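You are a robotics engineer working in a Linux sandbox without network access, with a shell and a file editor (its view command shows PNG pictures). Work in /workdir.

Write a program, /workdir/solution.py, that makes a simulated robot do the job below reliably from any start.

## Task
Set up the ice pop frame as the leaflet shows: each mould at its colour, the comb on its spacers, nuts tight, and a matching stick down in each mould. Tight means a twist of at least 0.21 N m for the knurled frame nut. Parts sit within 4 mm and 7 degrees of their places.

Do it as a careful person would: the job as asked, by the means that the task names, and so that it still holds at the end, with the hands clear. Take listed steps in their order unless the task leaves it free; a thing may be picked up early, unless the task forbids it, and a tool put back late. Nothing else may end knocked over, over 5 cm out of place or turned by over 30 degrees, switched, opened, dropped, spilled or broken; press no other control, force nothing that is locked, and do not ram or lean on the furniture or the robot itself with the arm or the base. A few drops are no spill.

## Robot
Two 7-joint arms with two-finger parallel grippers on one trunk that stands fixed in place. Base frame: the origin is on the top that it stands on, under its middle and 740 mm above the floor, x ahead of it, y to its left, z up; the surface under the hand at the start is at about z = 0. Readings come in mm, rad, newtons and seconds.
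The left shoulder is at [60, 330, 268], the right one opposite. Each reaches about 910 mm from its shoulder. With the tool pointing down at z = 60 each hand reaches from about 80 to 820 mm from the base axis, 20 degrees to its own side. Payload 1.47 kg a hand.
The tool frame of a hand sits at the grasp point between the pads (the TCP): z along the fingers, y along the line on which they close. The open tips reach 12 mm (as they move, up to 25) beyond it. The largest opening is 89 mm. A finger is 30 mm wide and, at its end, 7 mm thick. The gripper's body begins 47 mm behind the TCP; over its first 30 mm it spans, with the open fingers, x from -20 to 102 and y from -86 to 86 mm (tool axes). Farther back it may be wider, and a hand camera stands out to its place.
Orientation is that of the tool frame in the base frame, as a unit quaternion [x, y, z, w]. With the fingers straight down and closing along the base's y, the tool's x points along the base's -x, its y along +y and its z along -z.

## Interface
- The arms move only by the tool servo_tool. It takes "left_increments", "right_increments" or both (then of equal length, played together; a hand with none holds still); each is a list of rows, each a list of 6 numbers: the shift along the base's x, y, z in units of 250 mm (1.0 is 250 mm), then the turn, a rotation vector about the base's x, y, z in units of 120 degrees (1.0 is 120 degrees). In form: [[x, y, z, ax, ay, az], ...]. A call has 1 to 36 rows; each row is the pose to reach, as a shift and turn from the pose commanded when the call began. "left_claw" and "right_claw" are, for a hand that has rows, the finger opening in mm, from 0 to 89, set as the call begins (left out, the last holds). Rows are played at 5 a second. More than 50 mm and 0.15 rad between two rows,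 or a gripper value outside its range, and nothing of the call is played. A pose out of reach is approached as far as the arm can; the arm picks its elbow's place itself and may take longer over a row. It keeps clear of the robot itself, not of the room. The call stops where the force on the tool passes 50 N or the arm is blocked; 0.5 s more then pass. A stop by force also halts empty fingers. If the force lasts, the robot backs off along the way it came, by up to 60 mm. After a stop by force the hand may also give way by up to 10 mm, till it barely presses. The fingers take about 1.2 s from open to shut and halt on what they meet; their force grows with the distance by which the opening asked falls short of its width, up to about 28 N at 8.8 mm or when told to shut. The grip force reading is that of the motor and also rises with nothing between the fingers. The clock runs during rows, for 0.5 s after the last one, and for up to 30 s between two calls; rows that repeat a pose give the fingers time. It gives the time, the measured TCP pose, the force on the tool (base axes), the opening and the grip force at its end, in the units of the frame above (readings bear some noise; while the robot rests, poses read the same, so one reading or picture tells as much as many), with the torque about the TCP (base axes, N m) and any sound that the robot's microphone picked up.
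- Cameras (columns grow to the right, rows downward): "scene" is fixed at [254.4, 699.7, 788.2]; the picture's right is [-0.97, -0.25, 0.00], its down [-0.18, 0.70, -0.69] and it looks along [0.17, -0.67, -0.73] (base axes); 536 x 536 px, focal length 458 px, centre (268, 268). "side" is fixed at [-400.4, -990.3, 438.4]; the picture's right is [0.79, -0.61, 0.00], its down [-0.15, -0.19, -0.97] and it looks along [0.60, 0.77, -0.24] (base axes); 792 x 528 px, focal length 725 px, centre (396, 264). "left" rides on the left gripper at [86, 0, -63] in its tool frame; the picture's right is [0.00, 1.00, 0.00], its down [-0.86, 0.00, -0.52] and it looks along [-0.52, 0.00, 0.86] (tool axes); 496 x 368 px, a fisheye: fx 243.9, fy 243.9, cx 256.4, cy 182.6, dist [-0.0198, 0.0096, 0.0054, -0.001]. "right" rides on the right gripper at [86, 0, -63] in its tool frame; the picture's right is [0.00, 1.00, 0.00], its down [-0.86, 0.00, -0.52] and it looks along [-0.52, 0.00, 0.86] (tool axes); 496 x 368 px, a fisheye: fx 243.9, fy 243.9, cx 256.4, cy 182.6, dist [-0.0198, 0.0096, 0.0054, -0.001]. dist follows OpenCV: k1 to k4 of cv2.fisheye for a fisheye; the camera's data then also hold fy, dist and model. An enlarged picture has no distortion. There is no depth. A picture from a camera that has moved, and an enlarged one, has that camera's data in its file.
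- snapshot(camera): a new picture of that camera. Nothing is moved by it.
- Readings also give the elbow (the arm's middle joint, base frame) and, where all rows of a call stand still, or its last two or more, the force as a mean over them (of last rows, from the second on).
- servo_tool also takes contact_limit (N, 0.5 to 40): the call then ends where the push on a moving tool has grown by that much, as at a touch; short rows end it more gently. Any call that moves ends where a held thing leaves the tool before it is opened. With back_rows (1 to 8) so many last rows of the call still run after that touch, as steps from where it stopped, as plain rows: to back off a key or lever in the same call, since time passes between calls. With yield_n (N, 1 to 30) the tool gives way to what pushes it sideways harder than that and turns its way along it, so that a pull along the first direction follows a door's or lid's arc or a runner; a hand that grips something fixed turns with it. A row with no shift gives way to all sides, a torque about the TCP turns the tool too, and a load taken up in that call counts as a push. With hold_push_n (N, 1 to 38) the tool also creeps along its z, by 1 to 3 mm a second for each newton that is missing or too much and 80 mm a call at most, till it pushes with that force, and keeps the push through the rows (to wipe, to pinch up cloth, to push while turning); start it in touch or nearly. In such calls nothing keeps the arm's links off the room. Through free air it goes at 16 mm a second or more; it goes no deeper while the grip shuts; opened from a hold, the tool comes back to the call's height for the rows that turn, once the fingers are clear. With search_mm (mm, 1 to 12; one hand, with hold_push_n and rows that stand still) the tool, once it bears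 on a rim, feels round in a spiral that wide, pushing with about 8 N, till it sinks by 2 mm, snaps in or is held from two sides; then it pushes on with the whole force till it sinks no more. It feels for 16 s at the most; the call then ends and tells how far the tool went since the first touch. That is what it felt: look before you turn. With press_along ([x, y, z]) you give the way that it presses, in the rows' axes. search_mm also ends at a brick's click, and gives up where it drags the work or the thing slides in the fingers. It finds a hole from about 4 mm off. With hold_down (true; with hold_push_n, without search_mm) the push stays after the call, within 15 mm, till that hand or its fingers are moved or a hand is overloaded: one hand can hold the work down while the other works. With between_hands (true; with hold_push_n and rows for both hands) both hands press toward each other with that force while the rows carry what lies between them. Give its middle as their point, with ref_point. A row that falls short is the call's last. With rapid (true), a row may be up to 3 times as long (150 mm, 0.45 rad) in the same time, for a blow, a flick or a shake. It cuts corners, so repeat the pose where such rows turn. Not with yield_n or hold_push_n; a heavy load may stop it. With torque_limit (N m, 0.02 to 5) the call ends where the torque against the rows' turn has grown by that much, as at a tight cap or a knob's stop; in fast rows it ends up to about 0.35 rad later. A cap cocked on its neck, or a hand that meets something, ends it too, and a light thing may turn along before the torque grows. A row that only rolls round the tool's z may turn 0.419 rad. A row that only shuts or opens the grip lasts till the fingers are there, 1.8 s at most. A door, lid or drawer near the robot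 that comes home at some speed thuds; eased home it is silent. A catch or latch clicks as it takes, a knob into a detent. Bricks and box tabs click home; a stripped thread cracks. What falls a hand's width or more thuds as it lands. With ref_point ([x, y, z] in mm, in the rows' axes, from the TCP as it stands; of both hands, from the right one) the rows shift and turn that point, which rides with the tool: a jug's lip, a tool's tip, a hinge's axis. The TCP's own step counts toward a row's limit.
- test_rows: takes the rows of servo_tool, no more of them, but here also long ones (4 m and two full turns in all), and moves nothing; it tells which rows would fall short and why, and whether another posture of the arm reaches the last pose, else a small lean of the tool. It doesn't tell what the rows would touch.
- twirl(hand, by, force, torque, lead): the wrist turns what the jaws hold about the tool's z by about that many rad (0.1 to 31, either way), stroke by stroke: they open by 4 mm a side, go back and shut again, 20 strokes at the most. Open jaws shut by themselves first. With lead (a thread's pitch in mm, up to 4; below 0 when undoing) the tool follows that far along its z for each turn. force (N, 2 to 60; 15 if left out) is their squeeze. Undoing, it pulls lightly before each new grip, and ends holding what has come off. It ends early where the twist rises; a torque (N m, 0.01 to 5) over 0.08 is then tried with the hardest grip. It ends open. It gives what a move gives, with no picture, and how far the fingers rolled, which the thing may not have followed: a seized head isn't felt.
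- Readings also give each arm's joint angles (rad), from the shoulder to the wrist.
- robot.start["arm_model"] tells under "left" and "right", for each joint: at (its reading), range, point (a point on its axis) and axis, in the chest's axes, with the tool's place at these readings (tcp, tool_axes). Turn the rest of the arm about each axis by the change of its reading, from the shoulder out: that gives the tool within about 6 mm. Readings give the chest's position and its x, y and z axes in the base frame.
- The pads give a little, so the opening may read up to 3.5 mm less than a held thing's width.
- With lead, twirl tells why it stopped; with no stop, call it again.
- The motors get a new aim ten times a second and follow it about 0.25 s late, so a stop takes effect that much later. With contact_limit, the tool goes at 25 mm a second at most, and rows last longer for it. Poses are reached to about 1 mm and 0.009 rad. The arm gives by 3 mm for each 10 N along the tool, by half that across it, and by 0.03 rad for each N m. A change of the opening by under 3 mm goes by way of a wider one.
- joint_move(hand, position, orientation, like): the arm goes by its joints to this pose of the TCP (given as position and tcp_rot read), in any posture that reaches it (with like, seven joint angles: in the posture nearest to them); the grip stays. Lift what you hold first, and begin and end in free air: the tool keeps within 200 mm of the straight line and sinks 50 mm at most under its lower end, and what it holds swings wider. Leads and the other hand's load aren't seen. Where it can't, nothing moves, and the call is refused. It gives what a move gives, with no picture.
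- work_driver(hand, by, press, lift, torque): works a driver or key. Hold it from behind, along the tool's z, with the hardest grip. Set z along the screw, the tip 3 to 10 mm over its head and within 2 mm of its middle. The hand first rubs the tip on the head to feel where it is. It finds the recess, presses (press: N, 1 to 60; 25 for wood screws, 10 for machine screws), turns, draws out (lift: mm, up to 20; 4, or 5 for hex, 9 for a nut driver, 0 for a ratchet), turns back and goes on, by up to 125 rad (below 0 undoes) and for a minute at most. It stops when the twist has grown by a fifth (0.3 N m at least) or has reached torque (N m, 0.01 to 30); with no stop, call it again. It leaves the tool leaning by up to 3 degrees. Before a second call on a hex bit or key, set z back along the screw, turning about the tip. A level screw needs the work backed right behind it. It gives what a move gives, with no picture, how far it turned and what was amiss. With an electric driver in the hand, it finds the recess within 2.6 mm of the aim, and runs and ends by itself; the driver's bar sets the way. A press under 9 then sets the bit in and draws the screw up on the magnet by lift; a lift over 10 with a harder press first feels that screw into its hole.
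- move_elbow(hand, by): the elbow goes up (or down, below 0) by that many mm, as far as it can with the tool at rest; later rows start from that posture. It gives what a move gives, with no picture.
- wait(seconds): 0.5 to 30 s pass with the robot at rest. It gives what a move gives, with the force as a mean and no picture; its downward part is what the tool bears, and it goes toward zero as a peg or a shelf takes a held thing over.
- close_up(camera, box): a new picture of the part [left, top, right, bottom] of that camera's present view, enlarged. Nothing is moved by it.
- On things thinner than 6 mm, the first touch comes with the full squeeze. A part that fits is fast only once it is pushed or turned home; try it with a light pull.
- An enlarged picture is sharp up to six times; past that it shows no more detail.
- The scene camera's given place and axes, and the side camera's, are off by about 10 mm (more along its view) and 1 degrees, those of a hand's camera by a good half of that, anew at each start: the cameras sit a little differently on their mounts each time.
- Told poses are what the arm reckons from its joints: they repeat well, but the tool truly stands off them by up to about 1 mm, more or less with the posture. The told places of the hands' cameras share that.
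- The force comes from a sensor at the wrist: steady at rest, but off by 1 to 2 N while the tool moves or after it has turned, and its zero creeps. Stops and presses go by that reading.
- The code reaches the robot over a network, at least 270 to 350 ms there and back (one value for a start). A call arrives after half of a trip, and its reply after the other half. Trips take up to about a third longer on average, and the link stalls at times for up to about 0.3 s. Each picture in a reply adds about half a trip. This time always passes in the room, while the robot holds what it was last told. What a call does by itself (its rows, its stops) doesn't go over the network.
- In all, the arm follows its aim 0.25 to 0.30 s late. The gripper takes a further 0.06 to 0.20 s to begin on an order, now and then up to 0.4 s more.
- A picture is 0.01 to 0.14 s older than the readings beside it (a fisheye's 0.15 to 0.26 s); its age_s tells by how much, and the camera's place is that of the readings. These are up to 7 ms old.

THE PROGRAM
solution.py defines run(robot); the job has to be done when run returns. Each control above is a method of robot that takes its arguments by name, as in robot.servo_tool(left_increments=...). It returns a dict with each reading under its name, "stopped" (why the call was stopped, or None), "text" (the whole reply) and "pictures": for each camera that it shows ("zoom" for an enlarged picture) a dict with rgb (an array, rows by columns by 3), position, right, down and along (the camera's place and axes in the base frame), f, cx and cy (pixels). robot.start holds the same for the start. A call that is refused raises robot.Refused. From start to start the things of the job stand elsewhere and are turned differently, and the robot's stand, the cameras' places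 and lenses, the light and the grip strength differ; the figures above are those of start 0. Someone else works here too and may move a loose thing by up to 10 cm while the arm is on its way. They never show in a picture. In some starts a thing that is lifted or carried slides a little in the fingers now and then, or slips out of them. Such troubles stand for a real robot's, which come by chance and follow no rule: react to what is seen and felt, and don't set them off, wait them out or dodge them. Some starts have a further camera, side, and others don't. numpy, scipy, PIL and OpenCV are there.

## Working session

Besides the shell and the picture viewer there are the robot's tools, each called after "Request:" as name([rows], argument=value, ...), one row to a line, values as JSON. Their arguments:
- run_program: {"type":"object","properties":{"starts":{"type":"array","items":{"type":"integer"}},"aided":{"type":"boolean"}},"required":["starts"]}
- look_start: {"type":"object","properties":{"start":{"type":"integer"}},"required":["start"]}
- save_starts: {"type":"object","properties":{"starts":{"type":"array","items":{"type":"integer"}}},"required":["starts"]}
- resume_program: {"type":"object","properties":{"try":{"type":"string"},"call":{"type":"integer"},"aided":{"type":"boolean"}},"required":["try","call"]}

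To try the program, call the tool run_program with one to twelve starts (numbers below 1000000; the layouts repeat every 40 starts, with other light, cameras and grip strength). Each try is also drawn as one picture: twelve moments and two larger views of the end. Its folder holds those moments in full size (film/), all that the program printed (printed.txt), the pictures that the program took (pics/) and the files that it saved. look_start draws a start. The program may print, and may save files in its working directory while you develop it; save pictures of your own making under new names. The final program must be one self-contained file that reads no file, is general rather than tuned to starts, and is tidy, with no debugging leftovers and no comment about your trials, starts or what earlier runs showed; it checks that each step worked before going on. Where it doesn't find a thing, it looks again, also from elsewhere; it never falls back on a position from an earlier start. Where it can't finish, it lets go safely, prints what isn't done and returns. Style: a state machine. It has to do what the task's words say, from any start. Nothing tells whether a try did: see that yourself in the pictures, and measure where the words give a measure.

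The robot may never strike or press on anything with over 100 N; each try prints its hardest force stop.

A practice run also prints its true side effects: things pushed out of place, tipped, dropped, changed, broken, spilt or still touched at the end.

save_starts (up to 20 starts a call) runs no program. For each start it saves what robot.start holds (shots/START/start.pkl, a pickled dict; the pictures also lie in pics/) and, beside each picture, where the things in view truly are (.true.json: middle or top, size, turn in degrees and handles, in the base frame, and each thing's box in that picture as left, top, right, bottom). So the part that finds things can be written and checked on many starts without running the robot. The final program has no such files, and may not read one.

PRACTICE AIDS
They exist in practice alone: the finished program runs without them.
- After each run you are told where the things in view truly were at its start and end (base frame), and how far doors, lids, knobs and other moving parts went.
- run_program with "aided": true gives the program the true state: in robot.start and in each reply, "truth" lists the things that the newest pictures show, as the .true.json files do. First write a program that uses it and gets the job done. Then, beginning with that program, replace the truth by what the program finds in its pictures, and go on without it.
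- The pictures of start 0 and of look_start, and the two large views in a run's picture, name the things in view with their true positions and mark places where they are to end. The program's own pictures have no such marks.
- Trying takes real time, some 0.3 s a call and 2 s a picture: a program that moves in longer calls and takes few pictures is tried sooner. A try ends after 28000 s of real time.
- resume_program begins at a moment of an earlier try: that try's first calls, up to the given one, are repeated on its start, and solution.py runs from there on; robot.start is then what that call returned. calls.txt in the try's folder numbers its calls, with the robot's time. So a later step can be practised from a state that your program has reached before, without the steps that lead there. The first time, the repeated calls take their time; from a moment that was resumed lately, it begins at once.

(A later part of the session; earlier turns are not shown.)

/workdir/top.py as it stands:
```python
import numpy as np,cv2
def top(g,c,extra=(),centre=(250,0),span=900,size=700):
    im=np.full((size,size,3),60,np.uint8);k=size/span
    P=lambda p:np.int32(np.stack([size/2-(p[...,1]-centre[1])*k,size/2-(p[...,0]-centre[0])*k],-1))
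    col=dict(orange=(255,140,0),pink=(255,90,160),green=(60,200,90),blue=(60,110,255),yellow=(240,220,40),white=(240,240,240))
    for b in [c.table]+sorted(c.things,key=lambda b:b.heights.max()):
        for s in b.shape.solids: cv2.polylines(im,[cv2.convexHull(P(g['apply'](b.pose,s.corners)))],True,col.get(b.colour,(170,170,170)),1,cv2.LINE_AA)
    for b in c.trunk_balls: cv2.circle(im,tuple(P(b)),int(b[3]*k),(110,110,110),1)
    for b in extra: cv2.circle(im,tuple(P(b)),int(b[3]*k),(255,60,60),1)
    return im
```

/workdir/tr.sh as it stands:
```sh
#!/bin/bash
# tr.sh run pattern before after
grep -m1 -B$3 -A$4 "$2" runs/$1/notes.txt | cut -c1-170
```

Request:
run_program(starts=[313,310])

```text
start 313: the program ran to its end; ended at 1187 s after 521 calls; force stops 0; side effects: none; picture: runs/043_start313/film.png
truly, at the start (base frame, mm): ice pop frame middle [291.0, 153.0, 65.0], turned -133.0 degrees; orange pop mould middle [557.0, 341.0, 50.0], turned -135.0 degrees; pink pop mould middle [401.0, 467.0, 13.0], turned 109.0 degrees; green pop mould middle [689.0, 373.0, 42.0], turned -64.0 degrees; orange pop mould middle [496.0, 402.0, 50.0], turned -135.0 degrees; green pop mould middle [482.0, 211.0, 42.0], turned -17.0 degrees; pink pop mould middle [635.0, 265.0, 42.0], turned 102.0 degrees; orange pop stick middle [83.0, -160.0, 62.0], turned -129.0 degrees; pink pop stick middle [160.0, -160.0, 62.0], turned -129.0 degrees; green pop stick middle [130.0, -197.0, 62.0], turned -129.0 degrees; orange pop stick middle [190.0, -123.0, 62.0], turned -129.0 degrees; green pop stick middle [144.0, -85.0, 62.0], turned -129.0 degrees; pink pop stick middle [113.0, -122.0, 62.0], turned -129.0 degrees; stick comb middle [202.0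, 195.0, 6.0], turned -133.0 degrees; spacer middle [209.0, 426.0, 11.0], turned -125.0 degrees; spacer middle [97.0, 199.0, 11.0], turned -152.0 degrees
truly, at the end (base frame, mm): ice pop frame middle [291.0, 153.0, 65.0], turned -133.0 degrees; orange pop mould middle [275.0, 135.0, 52.0], turned -133.0 degrees; pink pop mould middle [210.0, 66.0, 52.0], turned -133.0 degrees; green pop mould middle [309.0, 170.0, 52.0], turned -133.0 degrees; orange pop mould middle [374.0, 239.0, 52.0], turned -133.0 degrees; green pop mould middle [243.0, 100.0, 52.0], turned 47.0 degrees; pink pop mould middle [341.0, 204.0, 52.0], turned 47.0 degrees; orange pop stick middle [276.0, 135.0, 96.0], turned -134.0 degrees; pink pop stick middle [342.0, 205.0, 96.0], turned -133.0 degrees; green pop stick middle [242.0, 100.0, 96.0], turned -133.0 degrees; orange pop stick middle [373.0, 240.0, 96.0], turned -133.0 degrees; green pop stick middle [308.0, 170.0, 96.0], turned -133.0 degrees; pink pop stick middle [209.0, 65.0, 96.0], turned -133.0 degrees; stick comb middle [292.0, 152.0, 108.0], turned -133.0 degrees; spacer middle [409.0, 276.0, 91.0], turned -87.0 degrees; spacer middle [175.0, 29.0, 91.0], turned -176.0 degrees
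Trouble in 'approach': stopped in row 3 (left hand): the arm was blocked (arm near the other arm); t
Trouble in 'approach': the yellow nut isn't where it was
The frame is set up.
t 1186.8 calls 521

start 310: the program ran to its end; ended at 960 s after 418 calls; force stops 0; side effects: none; picture: runs/043_start310/film.png
truly, at the start (base frame, mm): ice pop frame middle [376.0, 34.0, 65.0], turned -98.0 degrees; orange pop mould middle [403.0, 335.0, 50.0], turned -90.0 degrees; pink pop mould middle [317.0, 275.0, 50.0], turned -90.0 degrees; green pop mould middle [405.0, 510.0, 42.0], turned -68.0 degrees; orange pop mould middle [317.0, 335.0, 50.0], turned -90.0 degrees; green pop mould middle [507.0, 303.0, 42.0], turned -176.0 degrees; pink pop mould middle [553.0, 385.0, 42.0], turned -141.0 degrees; orange pop stick middle [368.0, -342.0, 62.0], turned -116.0 degrees; pink pop stick middle [443.0, -325.0, 62.0], turned -116.0 degrees; green pop stick middle [421.0, -368.0, 62.0], turned -116.0 degrees; orange pop stick middle [464.0, -282.0, 62.0], turned -116.0 degrees; green pop stick middle [410.0, -256.0, 62.0], turned -116.0 degrees; pink pop stick middle [389.0, -299.0, 62.0], turned -116.0 degrees; stick comb middle [248.0, 7.0, 6.0], turned -84.0 degrees; spacer middle [249.0, 299.0, 11.0], turned 163.0 degrees; spacer middle [135.0, -224.0, 11.0], turned -104.0 degrees
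truly, at the end (base frame, mm): ice pop frame middle [376.0, 34.0, 65.0], turned -98.0 degrees; orange pop mould middle [393.0, 152.0, 52.0], turned -99.0 degrees; pink pop mould middle [360.0, -85.0, 52.0], turned -98.0 degrees; green pop mould middle [380.0, 58.0, 52.0], turned -98.0 degrees; orange pop mould middle [373.0, 10.0, 52.0], turned -98.0 degrees; green pop mould middle [366.0, -37.0, 52.0], turned -98.0 degrees; pink pop mould middle [387.0, 105.0, 52.0], turned -98.0 degrees; orange pop stick middle [373.0, 10.0, 96.0], turned -97.0 degrees; pink pop stick middle [360.0, -85.0, 96.0], turned -98.0 degrees; green pop stick middle [367.0, -37.0, 96.0], turned -98.0 degrees; orange pop stick middle [394.0, 152.0, 96.0], turned -98.0 degrees; green pop stick middle [380.0, 58.0, 96.0], turned -98.0 degrees; pink pop stick middle [386.0, 105.0, 96.0], turned -98.0 degrees; stick comb middle [377.0, 33.0, 108.0], turned -98.0 degrees; spacer middle [401.0, 202.0, 91.0], turned -166.0 degrees; spacer middle [352.0, -135.0, 91.0], turned -66.0 degrees
The frame is set up.
t 959.3 calls 418
```

```bash
cd /workdir && cp -r src bak/src11; ./tr.sh 043_start313 "was blocked" 4 5; cat d52.py; sed -n 84,138p src/f_motion.py
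```

```text
218   389     refit blue comb [-0.2 -0.5 -0.0|0.0 -0.0 -0.1] 0.79
219   392   grip 40.9 [0.  0.  0.4]
223   399     refit blue comb [0.1 -4.2 -0.0|0.0 -0.0 2.2] 0.79
223   399 == blue comb (200.7 244.0 0.0|0.0 -0.0 -131.0) right w36/50 p0 r0 cost 4.5 -> blue comb at +0 mm cpu 0.0
227   403 stopped servo_tool stopped in row 3 (left hand): the arm was blocked (arm near the other arm); the commanded pose is now the measured one
227   403 TROUBLE travel stopped in row 3 (left hand): the arm was blocked (arm near the other arm); the commanded pose is now the measured one
227   403 TROUBLE approach stopped in row 3 (left hand): the arm was blocked (arm near the other arm); the commanded pose is now the measured one
229   406     detour 76 cpu 0.7
231   409 REFUSED joint_move it found no way there; nothing moved
234   412 REFUSED joint_move it found no way there; nothing moved
from dev import *
import sys
from top import top
g=load();globals().update(g)
run=sys.argv[1];ims=[]
for n in map(int,sys.argv[2:]):
    c,V,p=at(g,run,n);a,b=c.arms
    A,B=a.balls(a.joints),b.balls(b.joints);D=distance.cdist(A[:,:3],B[:,:3])-A[:,3:]-B[:,3];i,j=np.unravel_index(D.argmin(),D.shape)
    print(n,'L',a.joints.round(2),a.pose[:3,3].round(),'R',b.joints.round(2),'gap %.0f'%D.min(),i,len(A),A[i].round(),j,B[j].round())
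    ims.append(top(g,c,np.vstack([A,B]),(150,100),1300,450))
mont(ims,'v/a.png',4,1)
        return np.array(self.cell.readings[f"{self.hand}_{name}"], float)

    @property
    def pose(self):
        pose = shift(self.reading("position"))
        pose[:3, :3] = Rotation.from_quat(self.reading("tcp_rot")).as_matrix()
        return pose

    @property
    def joints(self):
        return self.reading("joint angles")

    @property
    def opening(self):
        return float(np.clip(self.reading("gripper_width"), 0, OPEN))

    @property
    def other(self):
        return next(arm for arm in self.cell.arms if arm is not self)

    @property
    def is_gripping(self):
        return self.opening > 1.5 and self.reading("gripper_force") > 8

    def carried_balls(self):
        """Balls for the hand and its load, in the tool frame."""
        load = [move_balls(self.load_in_tool, shape_balls(self.load.shape))] if self.load else []
        return np.vstack([hand_balls(self.opening)] + load)

    def balls(self, joints):
        return np.vstack([self.linkage.balls(joints), move_balls(self.linkage.forward(joints)[0], self.carried_balls())])

    def shared_space(self):
        """The room, with the other arm in it as it stands."""
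        return self.cell.space(self.load, balls=self.other.balls(self.other.joints) + [0, 0, 0, 10])

    def gap(self, space, joints, carried):
        """How far the arm, with these balls at its tool, is from the room and from its own upper links."""
        links, carried = self.linkage.balls(joints), move_balls(self.linkage.forward(joints)[0], carried)
        folded = min(ball_gaps(carried, links[:9]).min() - 15, 200 * (2.62 - joints[5]))
        return min(space.gap(carried), space.gap(links[3:], 40) - 10, folded)

    def swing(self, pose):
        """The bearing of the wrist from the shoulder, and the heading of the camera's side, for a pose."""
        bearing = heading(pose[:3, 3] - 250 * pose[:3, 2] - self.linkage.shoulder)
        return np.array([bearing, bearing + wrap(heading(pose[:3, 1]) + np.pi / 2 - bearing)])

    def effort(self, goal, start=None):
        """About how many seconds a move to this pose takes; more to reach backward, or behind the stand."""
        start = self.pose if start is None else start
        swing = self.swing(goal)
        seconds = max(*np.abs(swing - self.swing(start)) * [2.2, 1.5], norm(goal[:3, 3] - start[:3, 3]) / 200)
        inward = -np.sign(self.linkage.shoulder[1]) * swing[0]
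        return seconds + 6 * max(0, abs(inward) - 1.4) + 30 * max(0, inward - 1.6)
```

```bash
cd /workdir && python3 d52.py runs/043_start313 222 227 230 235; python3 lg.py runs/043_start313 223 240 | cut -c1-150
```

```text
222 L [-0.45  0.    1.15  1.9  -0.    1.24  0.74] [426.  22. 276.] R [ 0.83  1.09  0.96  1.18 -0.98  1.44  2.53] gap 21 1 97 [ 91. 267. 338.  52.] 13 [210. 248. 324.  48.]
227 L [-0.47  0.01  1.1   1.9  -0.01  1.25  0.75] [448.  51. 276.] R [ 0.84  1.09  0.96  1.18 -0.98  1.44  2.53] gap 19 1 97 [ 92. 268. 338.  52.] 13 [209. 249. 324.  48.]
230 L [-0.47  0.    1.1   1.9  -0.01  1.25  0.75] [445.  48. 277.] R [ 0.76  1.03  0.99  1.28 -0.96  1.43  2.44] gap 18 1 97 [ 92. 268. 338.  52.] 96 [197. 306. 322.  43.]
235 L [-0.47  0.01  1.1   1.9  -0.01  1.25  0.75] [445.  48. 277.] R [ 0.94  0.77  0.56  1.44 -0.56  1.2   2.17] gap 17 1 97 [ 92. 268. 338.  52.] 96 [203. 285. 329.  43.]
223 close_up right 
224 test_rows left left hand would fall short: row 20, 21, 22, 23, 24, 25, 26, 27, 28, 29, 30, 31, 32, 33, 34 (row 20: the arm would meet the other ar
225 test_rows left left hand would fall short: row 20, 21, 22, 23, 24, 25, 26, 27, 28, 29, 30, 31, 32, 33, 34 (row 20: the arm would meet the other ar
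226 test_rows left 
227 402.9 servo_tool left {} rows 34 err [ 6.944e+02 -6.446e+02 -5.000e-01] [  -0.3    0.3 -165.6] pos [447.5, 51.3, 276.1] F [1.5, 1.3, -0.7] M [-0.1
228 405.2 wait right {'seconds': 1.5}  pos [231.4, 285.9, 69.4] F [-0.1, 0.3, -0.2] M [-0.05, -0.01, -0.01] g 40.9 0.1 
229 406.3 servo_tool right {'contact_limit': 10} rows 2 err [  6.9  -6.6 -44. ] [0. 0. 0.] pos [230.9, 286.6, 74.3] F [0.0, -0.1, 0.1] M [0.02, 0.0, 0
230 409.0 servo_tool right {} rows 1 err [-0.8  0.1  0.5] [-0.1 -0.1  0. ] pos [229.7, 270.4, 81.8] F [-0.1, -0.1, 0.3] M [0.02, 0.0, 0.0] g 40.9 0.1 
231 joint_move REFUSED it found no way there; nothing moved
232 410.5 move_elbow right {'by': 300}  pos [230.4, 270.7, 81.1] F [-0.1, -0.1, 0.1] M [0.01, -0.02, 0.0] g 40.9 0.0 
233 411.7 servo_tool right {} rows 1 err [ 0.  -0.7  0.6] [ 0.2 -0.   0. ] pos [229.6, 251.4, 88.1] F [0.3, 0.1, 0.3] M [-0.01, 0.03, -0.01] g 40.9 0.
234 joint_move REFUSED it found no way there; nothing moved
235 413.6 move_elbow right {'by': 300}  pos [229.3, 251.6, 87.7] F [0.0, 0.3, 0.2] M [-0.03, -0.01, -0.01] g 40.9 0.0 
236 414.6 servo_tool right {} rows 1 err [-0.3  0.2 -0.2] [ 0.3 -0.   0.3] pos [227.6, 232.3, 92.7] F [-0.3, -0.1, 0.0] M [0.01, -0.05, -0.01] g 40.9 
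237 test_rows right right hand would fall short: row 9, 10, 11, 12, 13, 14 (row 9: the arm would meet the other arm; short by 31.0 mm and 0.052 rad; a
238 test_rows right 
239 423.3 servo_tool right {} rows 30 err [ 0.7 -0.2  0.2] [ 0.3 -0.2 -0.1] pos [38.5, -87.8, 594.7] F [0.3, -0.2, -0.1] M [0.08, 0.09, 0.14] g 40.9 0
240 test_rows right 
```

View /workdir/v/a.png

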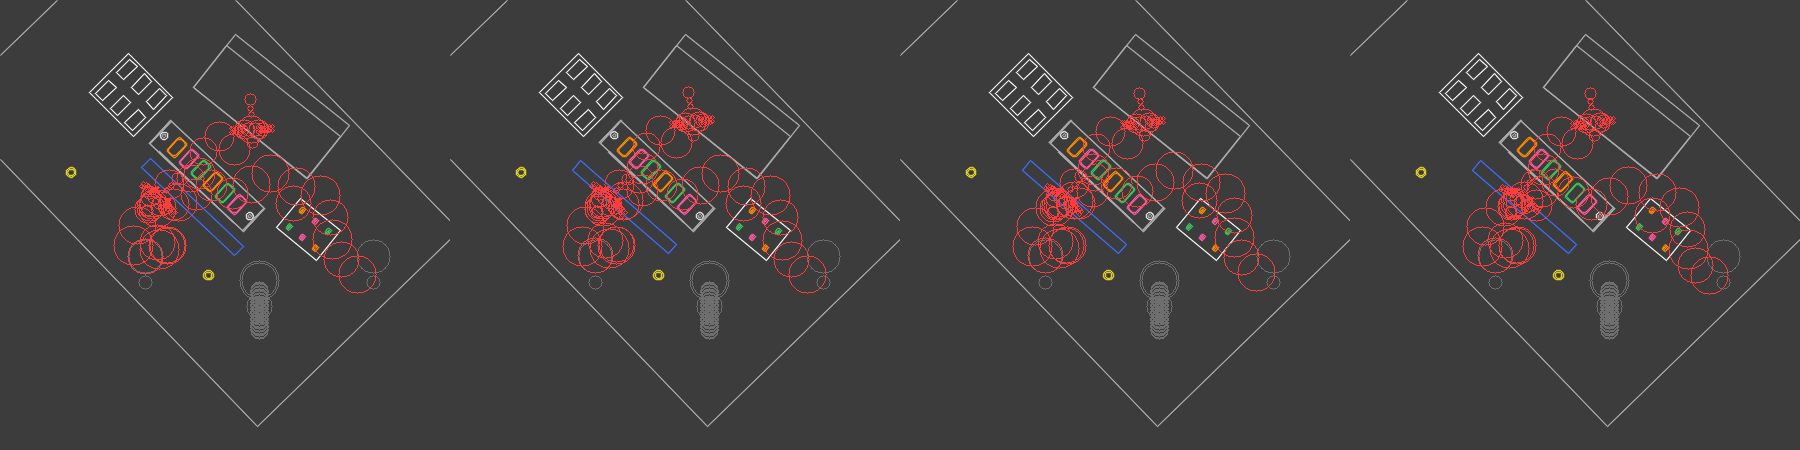

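Request:
run_program(starts=[351,354,355,358,341,330,368,340,336,367,345,359])

```text
start 351: the program ran to its end; ended at 1348 s after 616 calls; force stops 0; side effects: none; picture: runs/044_start351/film.png
truly, at the start (base frame, mm): ice pop frame middle [289.0, 13.0, 65.0], turned -98.0 degrees; orange pop mould middle [448.0, 331.0, 42.0], turned 152.0 degrees; pink pop mould middle [200.0, 266.0, 50.0], turned -90.0 degrees; green pop mould middle [148.0, 494.0, 42.0], turned -14.0 degrees; orange pop mould middle [200.0, 326.0, 50.0], turned -90.0 degrees; green pop mould middle [286.0, 266.0, 50.0], turned -90.0 degrees; pink pop mould middle [437.0, 435.0, 42.0], turned 113.0 degrees; orange pop stick middle [244.0, -379.0, 62.0], turned -79.0 degrees; pink pop stick middle [293.0, -320.0, 62.0], turned -79.0 degrees; green pop stick middle [303.0, -367.0, 62.0], turned -79.0 degrees; orange pop stick middle [283.0, -273.0, 62.0], turned -79.0 degrees; green pop stick middle [225.0, -285.0, 62.0], turned -79.0 degrees; pink pop stick middle [234.0, -332.0, 62.0], turned -79.0 degrees; stick comb middle [171.0, -6.0, 6.0], turned -93.0 degrees; spacer middle [108.0, 219.0, 11.0], turned -90.0 degrees; spacer middle [69.0, -137.0, 11.0], turned -69.0 degrees
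truly, at the end (base frame, mm): ice pop frame middle [289.0, 13.0, 65.0], turned -98.0 degrees; orange pop mould middle [306.0, 132.0, 52.0], turned 82.0 degrees; pink pop mould middle [273.0, -106.0, 52.0], turned -98.0 degrees; green pop mould middle [293.0, 37.0, 52.0], turned 82.0 degrees; orange pop mould middle [286.0, -11.0, 52.0], turned -98.0 degrees; green pop mould middle [280.0, -59.0, 52.0], turned -98.0 degrees; pink pop mould middle [300.0, 84.0, 52.0], turned 82.0 degrees; orange pop stick middle [286.0, -10.0, 96.0], turned -98.0 degrees; pink pop stick middle [299.0, 85.0, 96.0], turned -98.0 degrees; green pop stick middle [280.0, -57.0, 96.0], turned -98.0 degrees; orange pop stick middle [306.0, 133.0, 96.0], turned -98.0 degrees; green pop stick middle [294.0, 37.0, 96.0], turned -98.0 degrees; pink pop stick middle [273.0, -104.0, 96.0], turned -98.0 degrees; stick comb middle [290.0, 14.0, 108.0], turned -98.0 degrees; spacer middle [313.0, 181.0, 91.0], turned -122.0 degrees; spacer middle [266.0, -156.0, 91.0], turned -65.0 degrees
Trouble in 'lower': the orange mould slipped out of the fingers
Trouble in 'carry': the green mould slipped out of the fingers
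Trouble in 'carry': the green mould slipped out of the fingers
Trouble in 'carry': the left hand would fall short
The frame is set up.
t 1347.7 calls 616

start 354: the program ran to its end; ended at 1047 s after 439 calls; force stops 0; side effects: none; picture: runs/044_start354/film.png
truly, at the start (base frame, mm): ice pop frame middle [374.0, -29.0, 65.0], turned -104.0 degrees; orange pop mould middle [616.0, 261.0, 42.0], turned -170.0 degrees; pink pop mould middle [338.0, 220.0, 50.0], turned -90.0 degrees; green pop mould middle [316.0, 416.0, 42.0], turned 95.0 degrees; orange pop mould middle [338.0, 280.0, 50.0], turned -90.0 degrees; green pop mould middle [424.0, 221.0, 50.0], turned -90.0 degrees; pink pop mould middle [529.0, 448.0, 42.0], turned -87.0 degrees; orange pop stick middle [421.0, -397.0, 62.0], turned -95.0 degrees; pink pop stick middle [485.0, -354.0, 62.0], turned -95.0 degrees; green pop stick middle [481.0, -402.0, 62.0], turned -95.0 degrees; orange pop stick middle [489.0, -307.0, 62.0], turned -95.0 degrees; green pop stick middle [429.0, -301.0, 62.0], turned -95.0 degrees; pink pop stick middle [425.0, -349.0, 62.0], turned -95.0 degrees; stick comb middle [208.0, 10.0, 6.0], turned 76.0 degrees; spacer middle [246.0, 254.0, 11.0], turned 170.0 degrees; spacer middle [250.0, -212.0, 11.0], turned -24.0 degrees
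truly, at the end (base frame, mm): ice pop frame middle [374.0, -29.0, 65.0], turned -104.0 degrees; orange pop mould middle [403.0, 87.0, 52.0], turned -104.0 degrees; pink pop mould middle [346.0, -146.0, 52.0], turned -104.0 degrees; green pop mould middle [380.0, -6.0, 52.0], turned 76.0 degrees; orange pop mould middle [369.0, -53.0, 52.0], turned -104.0 degrees; green pop mould middle [358.0, -100.0, 52.0], turned -104.0 degrees; pink pop mould middle [391.0, 40.0, 52.0], turned -104.0 degrees; orange pop stick middle [369.0, -52.0, 96.0], turned -104.0 degrees; pink pop stick middle [392.0, 41.0, 96.0], turned -104.0 degrees; green pop stick middle [359.0, -99.0, 96.0], turned -103.0 degrees; orange pop stick middle [403.0, 87.0, 96.0], turned -104.0 degrees; green pop stick middle [381.0, -6.0, 96.0], turned -104.0 degrees; pink pop stick middle [348.0, -146.0, 96.0], turned -103.0 degrees; stick comb middle [375.0, -29.0, 108.0], turned -104.0 degrees; spacer middle [414.0, 137.0, 91.0], turned 145.0 degrees; spacer middle [335.0, -195.0, 91.0], turned -29.0 degrees
Trouble in 'grip': the fingers met something on the way to the yellow nut
The frame is set up.
t 1046.6 calls 439

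start 355: the program ran to its end; ended at 991 s after 419 calls; force stops 0; side effects: none; picture: runs/044_start355/film.png
truly, at the start (base frame, mm): ice pop frame middle [343.0, -42.0, 65.0], turned -87.0 degrees; orange pop mould middle [396.0, 270.0, 50.0], turned -96.0 degrees; pink pop mould middle [279.0, 193.0, 50.0], turned 70.0 degrees; green pop mould middle [230.0, 373.0, 42.0], turned 77.0 degrees; orange pop mould middle [310.0, 278.0, 50.0], turned -96.0 degrees; green pop mould middle [390.0, 210.0, 50.0], turned -96.0 degrees; pink pop mould middle [535.0, 402.0, 42.0], turned -1.0 degrees; orange pop stick middle [241.0, -398.0, 62.0], turned -111.0 degrees; pink pop stick middle [314.0, -374.0, 62.0], turned -111.0 degrees; green pop stick middle [297.0, -419.0, 62.0], turned -111.0 degrees; orange pop stick middle [331.0, -329.0, 62.0], turned -111.0 degrees; green pop stick middle [275.0, -308.0, 62.0], turned -111.0 degrees; pink pop stick middle [258.0, -353.0, 62.0], turned -111.0 degrees; stick comb middle [224.0, -55.0, 6.0], turned -97.0 degrees; spacer middle [204.0, 161.0, 11.0], turned 148.0 degrees; spacer middle [154.0, -144.0, 11.0], turned -26.0 degrees
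truly, at the end (base frame, mm): ice pop frame middle [342.0, -41.0, 65.0], turned -86.0 degrees; orange pop mould middle [345.0, -66.0, 52.0], turned -86.0 degrees; pink pop mould middle [351.0, -162.0, 52.0], turned 94.0 degrees; green pop mould middle [342.0, -18.0, 52.0], turned 94.0 degrees; orange pop mould middle [336.0, 78.0, 52.0], turned -86.0 degrees; green pop mould middle [347.0, -113.0, 52.0], turned -86.0 degrees; pink pop mould middle [339.0, 30.0, 52.0], turned -86.0 degrees; orange pop stick middle [345.0, -66.0, 96.0], turned -87.0 degrees; pink pop stick middle [351.0, -162.0, 96.0], turned -87.0 degrees; green pop stick middle [348.0, -114.0, 96.0], turned -87.0 degrees; orange pop stick middle [337.0, 78.0, 96.0], turned -87.0 degrees; green pop stick middle [342.0, -18.0, 96.0], turned -87.0 degrees; pink pop stick middle [340.0, 30.0, 96.0], turned -86.0 degrees; stick comb middle [344.0, -42.0, 108.0], turned -87.0 degrees; spacer middle [332.0, 128.0, 91.0], turned 167.0 degrees; spacer middle [353.0, -211.0, 91.0], turned -16.0 degrees
The frame is set up.
t 990.5 calls 419

start 358: the program ran to its end; ended at 1007 s after 429 calls; force stops 0; side effects: none; picture: runs/044_start358/film.png
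truly, at the start (base frame, mm): ice pop frame middle [360.0, -14.0, 65.0], turned -86.0 degrees; orange pop mould middle [544.0, 338.0, 42.0], turned -69.0 degrees; pink pop mould middle [317.0, 225.0, 50.0], turned -90.0 degrees; green pop mould middle [272.0, 485.0, 42.0], turned -152.0 degrees; orange pop mould middle [269.0, 297.0, 42.0], turned -1.0 degrees; green pop mould middle [403.0, 225.0, 50.0], turned -90.0 degrees; pink pop mould middle [544.0, 414.0, 42.0], turned -132.0 degrees; orange pop stick middle [341.0, -396.0, 62.0], turned -62.0 degrees; pink pop stick middle [371.0, -325.0, 62.0], turned -62.0 degrees; green pop stick middle [394.0, -368.0, 62.0], turned -62.0 degrees; orange pop stick middle [349.0, -283.0, 62.0], turned -62.0 degrees; green pop stick middle [296.0, -311.0, 62.0], turned -62.0 degrees; pink pop stick middle [318.0, -353.0, 62.0], turned -62.0 degrees; stick comb middle [215.0, -23.0, 6.0], turned -74.0 degrees; spacer middle [117.0, 150.0, 11.0], turned -54.0 degrees; spacer middle [40.0, -131.0, 11.0], turned -95.0 degrees
truly, at the end (base frame, mm): ice pop frame middle [360.0, -14.0, 65.0], turned -86.0 degrees; orange pop mould middle [352.0, 106.0, 52.0], turned -86.0 degrees; pink pop mould middle [370.0, -134.0, 52.0], turned -86.0 degrees; green pop mould middle [360.0, 10.0, 52.0], turned 94.0 degrees; orange pop mould middle [363.0, -38.0, 52.0], turned -86.0 degrees; green pop mould middle [367.0, -85.0, 52.0], turned -86.0 degrees; pink pop mould middle [356.0, 58.0, 52.0], turned -86.0 degrees; orange pop stick middle [362.0, -38.0, 96.0], turned -86.0 degrees; pink pop stick middle [356.0, 57.0, 96.0], turned -86.0 degrees; green pop stick middle [366.0, -86.0, 96.0], turned -86.0 degrees; orange pop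 stick middle [352.0, 106.0, 96.0], turned -86.0 degrees; green pop stick middle [359.0, 10.0, 96.0], turned -86.0 degrees; pink pop stick middle [370.0, -134.0, 96.0], turned -86.0 degrees; stick comb middle [361.0, -14.0, 108.0], turned -86.0 degrees; spacer middle [348.0, 156.0, 91.0], turned -99.0 degrees; spacer middle [374.0, -183.0, 91.0], turned 173.0 degrees
Trouble in 'carry': the left hand would fall short
The frame is set up.
t 1005.9 calls 429

start 341: the program ran to its end; ended at 968 s after 419 calls; force stops 0; side effects: none; picture: runs/044_start341/film.png
truly, at the start (base frame, mm): ice pop frame middle [402.0, 115.0, 65.0], turned -144.0 degrees; orange pop mould middle [687.0, 301.0, 42.0], turned -42.0 degrees; pink pop mould middle [516.0, 353.0, 50.0], turned -134.0 degrees; green pop mould middle [700.0, 501.0, 42.0], turned -18.0 degrees; orange pop mould middle [558.0, 396.0, 50.0], turned -134.0 degrees; green pop mould middle [578.0, 294.0, 50.0], turned -134.0 degrees; pink pop mould middle [766.0, 422.0, 42.0], turned -76.0 degrees; orange pop stick middle [139.0, -121.0, 62.0], turned -154.0 degrees; pink pop stick middle [209.0, -154.0, 62.0], turned -154.0 degrees; green pop stick middle [166.0, -175.0, 62.0], turned -154.0 degrees; orange pop stick middle [252.0, -133.0, 62.0], turned -154.0 degrees; green pop stick middle [226.0, -79.0, 62.0], turned -154.0 degrees; pink pop stick middle [183.0, -100.0, 62.0], turned -154.0 degrees; stick comb middle [284.0, 262.0, 6.0], turned 71.0 degrees; spacer middle [409.0, 429.0, 11.0], turned -18.0 degrees; spacer middle [80.0, 153.0, 11.0], turned -48.0 degrees
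truly, at the end (base frame, mm): ice pop frame middle [402.0, 115.0, 65.0], turned -144.0 degrees; orange pop mould middle [501.0, 184.0, 52.0], turned 36.0 degrees; pink pop mould middle [306.0, 44.0, 52.0], turned -145.0 degrees; green pop mould middle [423.0, 128.0, 52.0], turned 36.0 degrees; orange pop mould middle [384.0, 99.0, 52.0], turned -144.0 degrees; green pop mould middle [344.0, 71.0, 52.0], turned -145.0 degrees; pink pop mould middle [461.0, 155.0, 52.0], turned -145.0 degrees; orange pop stick middle [384.0, 101.0, 96.0], turned -145.0 degrees; pink pop stick middle [306.0, 44.0, 96.0], turned -144.0 degrees; green pop stick middle [345.0, 73.0, 96.0], turned -144.0 degrees; orange pop stick middle [500.0, 184.0, 96.0], turned -144.0 degrees; green pop stick middle [424.0, 128.0, 96.0], turned -144.0 degrees; pink pop stick middle [462.0, 156.0, 96.0], turned -144.0 degrees; stick comb middle [404.0, 114.0, 108.0], turned -144.0 degrees; spacer middle [541.0, 212.0, 91.0], turned 20.0 degrees; spacer middle [264.0, 15.0, 91.0], turned -52.0 degrees
The frame is set up.
t 967.4 calls 419

start 330: the program ran to its end; ended at 1123 s after 481 calls; force stops 0; side effects: none; picture: runs/044_start330/film.png
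truly, at the start (base frame, mm): ice pop frame middle [327.0, -20.0, 65.0], turned -96.0 degrees; orange pop mould middle [354.0, 429.0, 13.0], turned 104.0 degrees; pink pop mould middle [317.0, 225.0, 50.0], turned -90.0 degrees; green pop mould middle [262.0, 460.0, 13.0], turned -83.0 degrees; orange pop mould middle [317.0, 285.0, 50.0], turned -90.0 degrees; green pop mould middle [403.0, 225.0, 50.0], turned -90.0 degrees; pink pop mould middle [415.0, 484.0, 42.0], turned -136.0 degrees; orange pop stick middle [334.0, -385.0, 62.0], turned -103.0 degrees; pink pop stick middle [403.0, -353.0, 62.0], turned -103.0 degrees; green pop stick middle [392.0, -399.0, 62.0], turned -103.0 degrees; orange pop stick middle [414.0, -306.0, 62.0], turned -103.0 degrees; green pop stick middle [356.0, -292.0, 62.0], turned -103.0 degrees; pink pop stick middle [345.0, -339.0, 62.0], turned -103.0 degrees; stick comb middle [114.0, -71.0, 6.0], turned 86.0 degrees; spacer middle [232.0, 273.0, 11.0], turned -172.0 degrees; spacer middle [183.0, -183.0, 11.0], turned -39.0 degrees
truly, at the end (base frame, mm): ice pop frame middle [327.0, -20.0, 65.0], turned -96.0 degrees; orange pop mould middle [340.0, 99.0, 52.0], turned -95.0 degrees; pink pop mould middle [315.0, -140.0, 52.0], turned -96.0 degrees; green pop mould middle [330.0, 4.0, 52.0], turned -96.0 degrees; orange pop mould middle [326.0, -44.0, 52.0], turned -96.0 degrees; green pop mould middle [321.0, -92.0, 52.0], turned -96.0 degrees; pink pop mould middle [335.0, 52.0, 52.0], turned -96.0 degrees; orange pop stick middle [325.0, -45.0, 96.0], turned -96.0 degrees; pink pop stick middle [315.0, -140.0, 96.0], turned -96.0 degrees; green pop stick middle [321.0, -92.0, 96.0], turned -96.0 degrees; orange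 pop stick middle [339.0, 98.0, 96.0], turned -96.0 degrees; green pop stick middle [330.0, 3.0, 96.0], turned -96.0 degrees; pink pop stick middle [334.0, 51.0, 96.0], turned -96.0 degrees; stick comb middle [327.0, -20.0, 108.0], turned -96.0 degrees; spacer middle [345.0, 149.0, 91.0], turned 157.0 degrees; spacer middle [310.0, -188.0, 91.0], turned -36.0 degrees
Trouble in 'lift': the yellow nut slipped out of the fingers
The frame is set up.
t 1121.9 calls 481

start 368: the program ran to its end; ended at 1054 s after 434 calls; force stops 0; side effects: none; picture: runs/044_start368/film.png
truly, at the start (base frame, mm): ice pop frame middle [324.0, -23.0, 65.0], turned -78.0 degrees; orange pop mould middle [555.0, 270.0, 42.0], turned -113.0 degrees; pink pop mould middle [317.0, 225.0, 50.0], turned -90.0 degrees; green pop mould middle [378.0, 453.0, 42.0], turned -47.0 degrees; orange pop mould middle [317.0, 285.0, 50.0], turned -90.0 degrees; green pop mould middle [403.0, 225.0, 50.0], turned -90.0 degrees; pink pop mould middle [562.0, 361.0, 42.0], turned 13.0 degrees; orange pop stick middle [297.0, -401.0, 62.0], turned -116.0 degrees; pink pop stick middle [372.0, -384.0, 62.0], turned -116.0 degrees; green pop stick middle [351.0, -427.0, 62.0], turned -116.0 degrees; orange pop stick middle [393.0, -341.0, 62.0], turned -116.0 degrees; green pop stick middle [339.0, -314.0, 62.0], turned -116.0 degrees; pink pop stick middle [318.0, -358.0, 62.0], turned -116.0 degrees; stick comb middle [151.0, 49.0, 6.0], turned -84.0 degrees; spacer middle [220.0, 223.0, 11.0], turned -50.0 degrees; spacer middle [200.0, -306.0, 11.0], turned 135.0 degrees
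truly, at the end (base frame, mm): ice pop frame middle [324.0, -23.0, 65.0], turned -78.0 degrees; orange pop mould middle [330.0, -46.0, 52.0], turned -78.0 degrees; pink pop mould middle [351.0, -140.0, 52.0], turned -78.0 degrees; green pop mould middle [320.0, 0.0, 52.0], turned -78.0 degrees; orange pop mould middle [299.0, 95.0, 52.0], turned -78.0 degrees; green pop mould middle [341.0, -93.0, 52.0], turned -78.0 degrees; pink pop mould middle [309.0, 48.0, 52.0], turned -78.0 degrees; orange pop stick middle [330.0, -46.0, 96.0], turned -78.0 degrees; pink pop stick middle [351.0, -140.0, 96.0], turned -78.0 degrees; green pop stick middle [340.0, -93.0, 96.0], turned -77.0 degrees; orange pop stick middle [300.0, 94.0, 96.0], turned -78.0 degrees; green pop stick middle [320.0, 1.0, 96.0], turned -77.0 degrees; pink pop stick middle [310.0, 47.0, 96.0], turned -78.0 degrees; stick comb middle [325.0, -23.0, 108.0], turned -78.0 degrees; spacer middle [288.0, 143.0, 91.0], turned -51.0 degrees; spacer middle [361.0, -189.0, 91.0], turned 128.0 degrees
The frame is set up.
t 1052.7 calls 434

start 340: the program ran to its end; ended at 1041 s after 452 calls; force stops 0; side effects: none; picture: runs/044_start340/film.png
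truly, at the start (base frame, mm): ice pop frame middle [392.0, 84.0, 65.0], turned -84.0 degrees; orange pop mould middle [403.0, 385.0, 50.0], turned -90.0 degrees; pink pop mould middle [317.0, 325.0, 50.0], turned -90.0 degrees; green pop mould middle [255.0, 557.0, 42.0], turned -5.0 degrees; orange pop mould middle [317.0, 385.0, 50.0], turned -90.0 degrees; green pop mould middle [533.0, 286.0, 42.0], turned 50.0 degrees; pink pop mould middle [416.0, 536.0, 42.0], turned -83.0 degrees; orange pop stick middle [220.0, -295.0, 62.0], turned -91.0 degrees; pink pop stick middle [281.0, -248.0, 62.0], turned -91.0 degrees; green pop stick middle [280.0, -296.0, 62.0], turned -91.0 degrees; orange pop stick middle [282.0, -200.0, 62.0], turned -91.0 degrees; green pop stick middle [222.0, -199.0, 62.0], turned -91.0 degrees; pink pop stick middle [221.0, -247.0, 62.0], turned -91.0 degrees; stick comb middle [257.0, 35.0, 6.0], turned -79.0 degrees; spacer middle [168.0, 223.0, 11.0], turned 4.0 degrees; spacer middle [158.0, -74.0, 11.0], turned 82.0 degrees
truly, at the end (base frame, mm): ice pop frame middle [392.0, 84.0, 65.0], turned -84.0 degrees; orange pop mould middle [396.0, 60.0, 52.0], turned -84.0 degrees; pink pop mould middle [405.0, -36.0, 52.0], turned -84.0 degrees; green pop mould middle [391.0, 107.0, 52.0], turned -84.0 degrees; orange pop mould middle [381.0, 203.0, 52.0], turned -84.0 degrees; green pop mould middle [400.0, 12.0, 52.0], turned 96.0 degrees; pink pop mould middle [385.0, 155.0, 52.0], turned -84.0 degrees; orange pop stick middle [396.0, 61.0, 96.0], turned -84.0 degrees; pink pop stick middle [405.0, -34.0, 96.0], turned -84.0 degrees; green pop stick middle [401.0, 13.0, 96.0], turned -84.0 degrees; orange pop stick middle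 [381.0, 204.0, 96.0], turned -85.0 degrees; green pop stick middle [390.0, 109.0, 96.0], turned -84.0 degrees; pink pop stick middle [385.0, 156.0, 96.0], turned -84.0 degrees; stick comb middle [393.0, 85.0, 108.0], turned -84.0 degrees; spacer middle [376.0, 254.0, 91.0], turned -32.0 degrees; spacer middle [409.0, -85.0, 91.0], turned 40.0 degrees
The frame is set up.
t 1040.4 calls 452

start 336: the program ran to its end; ended at 1023 s after 454 calls; force stops 0; side effects: none; picture: runs/044_start336/film.png
truly, at the start (base frame, mm): ice pop frame middle [354.0, -30.0, 65.0], turned -90.0 degrees; orange pop mould middle [543.0, 253.0, 42.0], turned 149.0 degrees; pink pop mould middle [317.0, 225.0, 50.0], turned -90.0 degrees; green pop mould middle [366.0, 431.0, 25.0], turned 1.0 degrees; orange pop mould middle [317.0, 285.0, 50.0], turned -90.0 degrees; green pop mould middle [467.0, 163.0, 42.0], turned -92.0 degrees; pink pop mould middle [479.0, 392.0, 42.0], turned -75.0 degrees; orange pop stick middle [374.0, -384.0, 62.0], turned -84.0 degrees; pink pop stick middle [429.0, -330.0, 62.0], turned -84.0 degrees; green pop stick middle [434.0, -378.0, 62.0], turned -84.0 degrees; orange pop stick middle [424.0, -283.0, 62.0], turned -84.0 degrees; green pop stick middle [364.0, -289.0, 62.0], turned -84.0 degrees; pink pop stick middle [369.0, -337.0, 62.0], turned -84.0 degrees; stick comb middle [254.0, -106.0, 6.0], turned 95.0 degrees; spacer middle [239.0, 151.0, 11.0], turned 126.0 degrees; spacer middle [150.0, -214.0, 11.0], turned -104.0 degrees
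truly, at the end (base frame, mm): ice pop frame middle [354.0, -30.0, 65.0], turned -90.0 degrees; orange pop mould middle [356.0, -54.0, 52.0], turned 90.0 degrees; pink pop mould middle [355.0, -150.0, 52.0], turned -90.0 degrees; green pop mould middle [356.0, -6.0, 52.0], turned 90.0 degrees; orange pop mould middle [355.0, 90.0, 52.0], turned -90.0 degrees; green pop mould middle [355.0, -102.0, 52.0], turned -90.0 degrees; pink pop mould middle [356.0, 42.0, 52.0], turned -90.0 degrees; orange pop stick middle [356.0, -54.0, 96.0], turned -90.0 degrees; pink pop stick middle [355.0, 43.0, 96.0], turned -90.0 degrees; green pop stick middle [356.0, -102.0, 96.0], turned -90.0 degrees; orange pop stick middle [355.0, 89.0, 96.0], turned -90.0 degrees; green pop stick middle [355.0, -6.0, 96.0], turned -90.0 degrees; pink pop stick middle [356.0, -151.0, 96.0], turned -90.0 degrees; stick comb middle [355.0, -30.0, 108.0], turned -90.0 degrees; spacer middle [355.0, 140.0, 91.0], turned 121.0 degrees; spacer middle [355.0, -200.0, 91.0], turned -77.0 degrees
The frame is set up.
t 1022.7 calls 454

start 367: the program ran to its end; ended at 1031 s after 441 calls; force stops 0; side effects: none; picture: runs/044_start367/film.png
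truly, at the start (base frame, mm): ice pop frame middle [361.0, 0.0, 65.0], turned 95.0 degrees; orange pop mould middle [386.0, 313.0, 50.0], turned -90.0 degrees; pink pop mould middle [301.0, 253.0, 50.0], turned -90.0 degrees; green pop mould middle [253.0, 511.0, 42.0], turned 33.0 degrees; orange pop mould middle [300.0, 313.0, 50.0], turned -90.0 degrees; green pop mould middle [387.0, 253.0, 50.0], turned -90.0 degrees; pink pop mould middle [371.0, 453.0, 42.0], turned 112.0 degrees; orange pop stick middle [385.0, -337.0, 62.0], turned -94.0 degrees; pink pop stick middle [448.0, -292.0, 62.0], turned -94.0 degrees; green pop stick middle [445.0, -340.0, 62.0], turned -94.0 degrees; orange pop stick middle [451.0, -245.0, 62.0], turned -94.0 degrees; green pop stick middle [391.0, -241.0, 62.0], turned -94.0 degrees; pink pop stick middle [388.0, -289.0, 62.0], turned -94.0 degrees; stick comb middle [250.0, 20.0, 6.0], turned -90.0 degrees; spacer middle [200.0, 175.0, 11.0], turned 148.0 degrees; spacer middle [193.0, -32.0, 11.0], turned 157.0 degrees
truly, at the end (base frame, mm): ice pop frame middle [360.0, -1.0, 65.0], turned 95.0 degrees; orange pop mould middle [369.0, -121.0, 52.0], turned -85.0 degrees; pink pop mould middle [365.0, -73.0, 52.0], turned -85.0 degrees; green pop mould middle [353.0, 70.0, 52.0], turned 95.0 degrees; orange pop mould middle [357.0, 24.0, 52.0], turned -85.0 degrees; green pop mould middle [361.0, -24.0, 52.0], turned -85.0 degrees; pink pop mould middle [348.0, 118.0, 52.0], turned 95.0 degrees; orange pop stick middle [369.0, -121.0, 96.0], turned -85.0 degrees; pink pop stick middle [365.0, -74.0, 96.0], turned -85.0 degrees; green pop stick middle [361.0, -25.0, 96.0], turned -85.0 degrees; orange pop stick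 middle [356.0, 22.0, 96.0], turned -85.0 degrees; green pop stick middle [352.0, 70.0, 96.0], turned -85.0 degrees; pink pop stick middle [348.0, 118.0, 96.0], turned -85.0 degrees; stick comb middle [359.0, -1.0, 108.0], turned 95.0 degrees; spacer middle [344.0, 169.0, 91.0], turned 116.0 degrees; spacer middle [374.0, -171.0, 91.0], turned 151.0 degrees
The frame is set up.
t 1030.1 calls 441

start 345: the program ran to its end; ended at 1059 s after 463 calls; force stops 0; side effects: none; picture: runs/044_start345/film.png
truly, at the start (base frame, mm): ice pop frame middle [391.0, 133.0, 65.0], turned -144.0 degrees; orange pop mould middle [644.0, 323.0, 50.0], turned -143.0 degrees; pink pop mould middle [544.0, 355.0, 50.0], turned -143.0 degrees; green pop mould middle [627.0, 589.0, 42.0], turned 165.0 degrees; orange pop mould middle [592.0, 391.0, 50.0], turned -143.0 degrees; green pop mould middle [596.0, 286.0, 50.0], turned -143.0 degrees; pink pop mould middle [743.0, 449.0, 42.0], turned -138.0 degrees; orange pop stick middle [135.0, -156.0, 62.0], turned -121.0 degrees; pink pop stick middle [211.0, -146.0, 62.0], turned -121.0 degrees; green pop stick middle [186.0, -187.0, 62.0], turned -121.0 degrees; orange pop stick middle [236.0, -105.0, 62.0], turned -121.0 degrees; green pop stick middle [185.0, -74.0, 62.0], turned -121.0 degrees; pink pop stick middle [160.0, -115.0, 62.0], turned -121.0 degrees; stick comb middle [285.0, 235.0, 6.0], turned 53.0 degrees; spacer middle [314.0, 426.0, 11.0], turned 173.0 degrees; spacer middle [103.0, 176.0, 11.0], turned -136.0 degrees
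truly, at the end (base frame, mm): ice pop frame middle [390.0, 134.0, 65.0], turned -144.0 degrees; orange pop mould middle [487.0, 204.0, 52.0], turned -144.0 degrees; pink pop mould middle [294.0, 62.0, 52.0], turned -144.0 degrees; green pop mould middle [411.0, 147.0, 52.0], turned -144.0 degrees; orange pop mould middle [371.0, 119.0, 52.0], turned -144.0 degrees; green pop mould middle [332.0, 90.0, 52.0], turned -144.0 degrees; pink pop mould middle [449.0, 175.0, 52.0], turned -144.0 degrees; orange pop stick middle [371.0, 120.0, 96.0], turned -144.0 degrees; pink pop stick middle [449.0, 176.0, 96.0], turned -144.0 degrees; green pop stick middle [333.0, 92.0, 96.0], turned -144.0 degrees; orange pop stick middle [487.0, 205.0, 96.0], turned -144.0 degrees; green pop stick middle [410.0, 149.0, 96.0], turned -143.0 degrees; pink pop stick middle [295.0, 63.0, 96.0], turned -144.0 degrees; stick comb middle [391.0, 134.0, 108.0], turned -144.0 degrees; spacer middle [528.0, 234.0, 91.0], turned -168.0 degrees; spacer middle [254.0, 33.0, 91.0], turned -172.0 degrees
Trouble in 'carry': the right hand would fall short
Trouble in 'approach': the yellow nut isn't where it was
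The frame is set up.
t 1058.5 calls 463

start 359: the program ran to its end; ended at 1049 s after 396 calls; force stops 0; side effects: none; picture: runs/044_start359/film.png
truly, at the start (base frame, mm): ice pop frame middle [399.0, -231.0, 65.0], turned -102.0 degrees; orange pop mould middle [391.0, 96.0, 50.0], turned -75.0 degrees; pink pop mould middle [323.0, 16.0, 50.0], turned -75.0 degrees; green pop mould middle [292.0, 132.0, 50.0], turned -75.0 degrees; orange pop mould middle [308.0, 74.0, 50.0], turned -75.0 degrees; green pop mould middle [406.0, 38.0, 50.0], turned -75.0 degrees; pink pop mould middle [375.0, 154.0, 50.0], turned -75.0 degrees; orange pop stick middle [272.0, -588.0, 62.0], turned -94.0 degrees; pink pop stick middle [335.0, -544.0, 62.0], turned -94.0 degrees; green pop stick middle [332.0, -592.0, 62.0], turned -94.0 degrees; orange pop stick middle [338.0, -496.0, 62.0], turned -94.0 degrees; green pop stick middle [278.0, -492.0, 62.0], turned -94.0 degrees; pink pop stick middle [275.0, -540.0, 62.0], turned -94.0 degrees; stick comb middle [239.0, -250.0, 6.0], turned -87.0 degrees; spacer middle [108.0, -103.0, 11.0], turned 126.0 degrees; spacer middle [118.0, -412.0, 11.0], turned 115.0 degrees
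truly, at the end (base frame, mm): ice pop frame middle [399.0, -231.0, 65.0], turned -102.0 degrees; orange pop mould middle [425.0, -115.0, 52.0], turned -102.0 degrees; pink pop mould middle [376.0, -349.0, 52.0], turned -102.0 degrees; green pop mould middle [405.0, -208.0, 52.0], turned -102.0 degrees; orange pop mould middle [395.0, -255.0, 52.0], turned -102.0 degrees; green pop mould middle [386.0, -303.0, 52.0], turned -102.0 degrees; pink pop mould middle [415.0, -161.0, 52.0], turned -102.0 degrees; orange pop stick middle [272.0, -588.0, 62.0], turned -94.0 degrees; pink pop stick middle [335.0, -544.0, 62.0], turned -94.0 degrees; green pop stick middle [332.0, -592.0, 62.0], turned -94.0 degrees; orange pop stick middle [338.0, -496.0, 62.0], turned -94.0 degrees; green pop stick middle [278.0, -492.0, 62.0], turned -94.0 degrees; pink pop stick middle [275.0, -540.0, 62.0], turned -94.0 degrees; stick comb middle [400.0, -231.0, 108.0], turned -102.0 degrees; spacer middle [435.0, -65.0, 91.0], turned 130.0 degrees; spacer middle [366.0, -397.0, 91.0], turned 109.0 degrees
Trouble in 'carry': the yellow nut slipped out of the fingers
Trouble in 'approach': the yellow nut isn't where it was
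solution.py:2466: UserWarning: Gimbal lock detected. Setting third angle to zero since it is not possible to uniquely determine all angles.
  try: gen.send((r,time.process_time()-t))
Trouble in 'carry': the yellow nut slipped out of the fingers
Trouble in 'choose': the yellow nut can't be gripped as it seems to lie
Not done: yellow nut at -170 mm, orange stick at -120 mm, orange stick at +24 mm, pink stick at -72 
t 1048.6 calls 396
```

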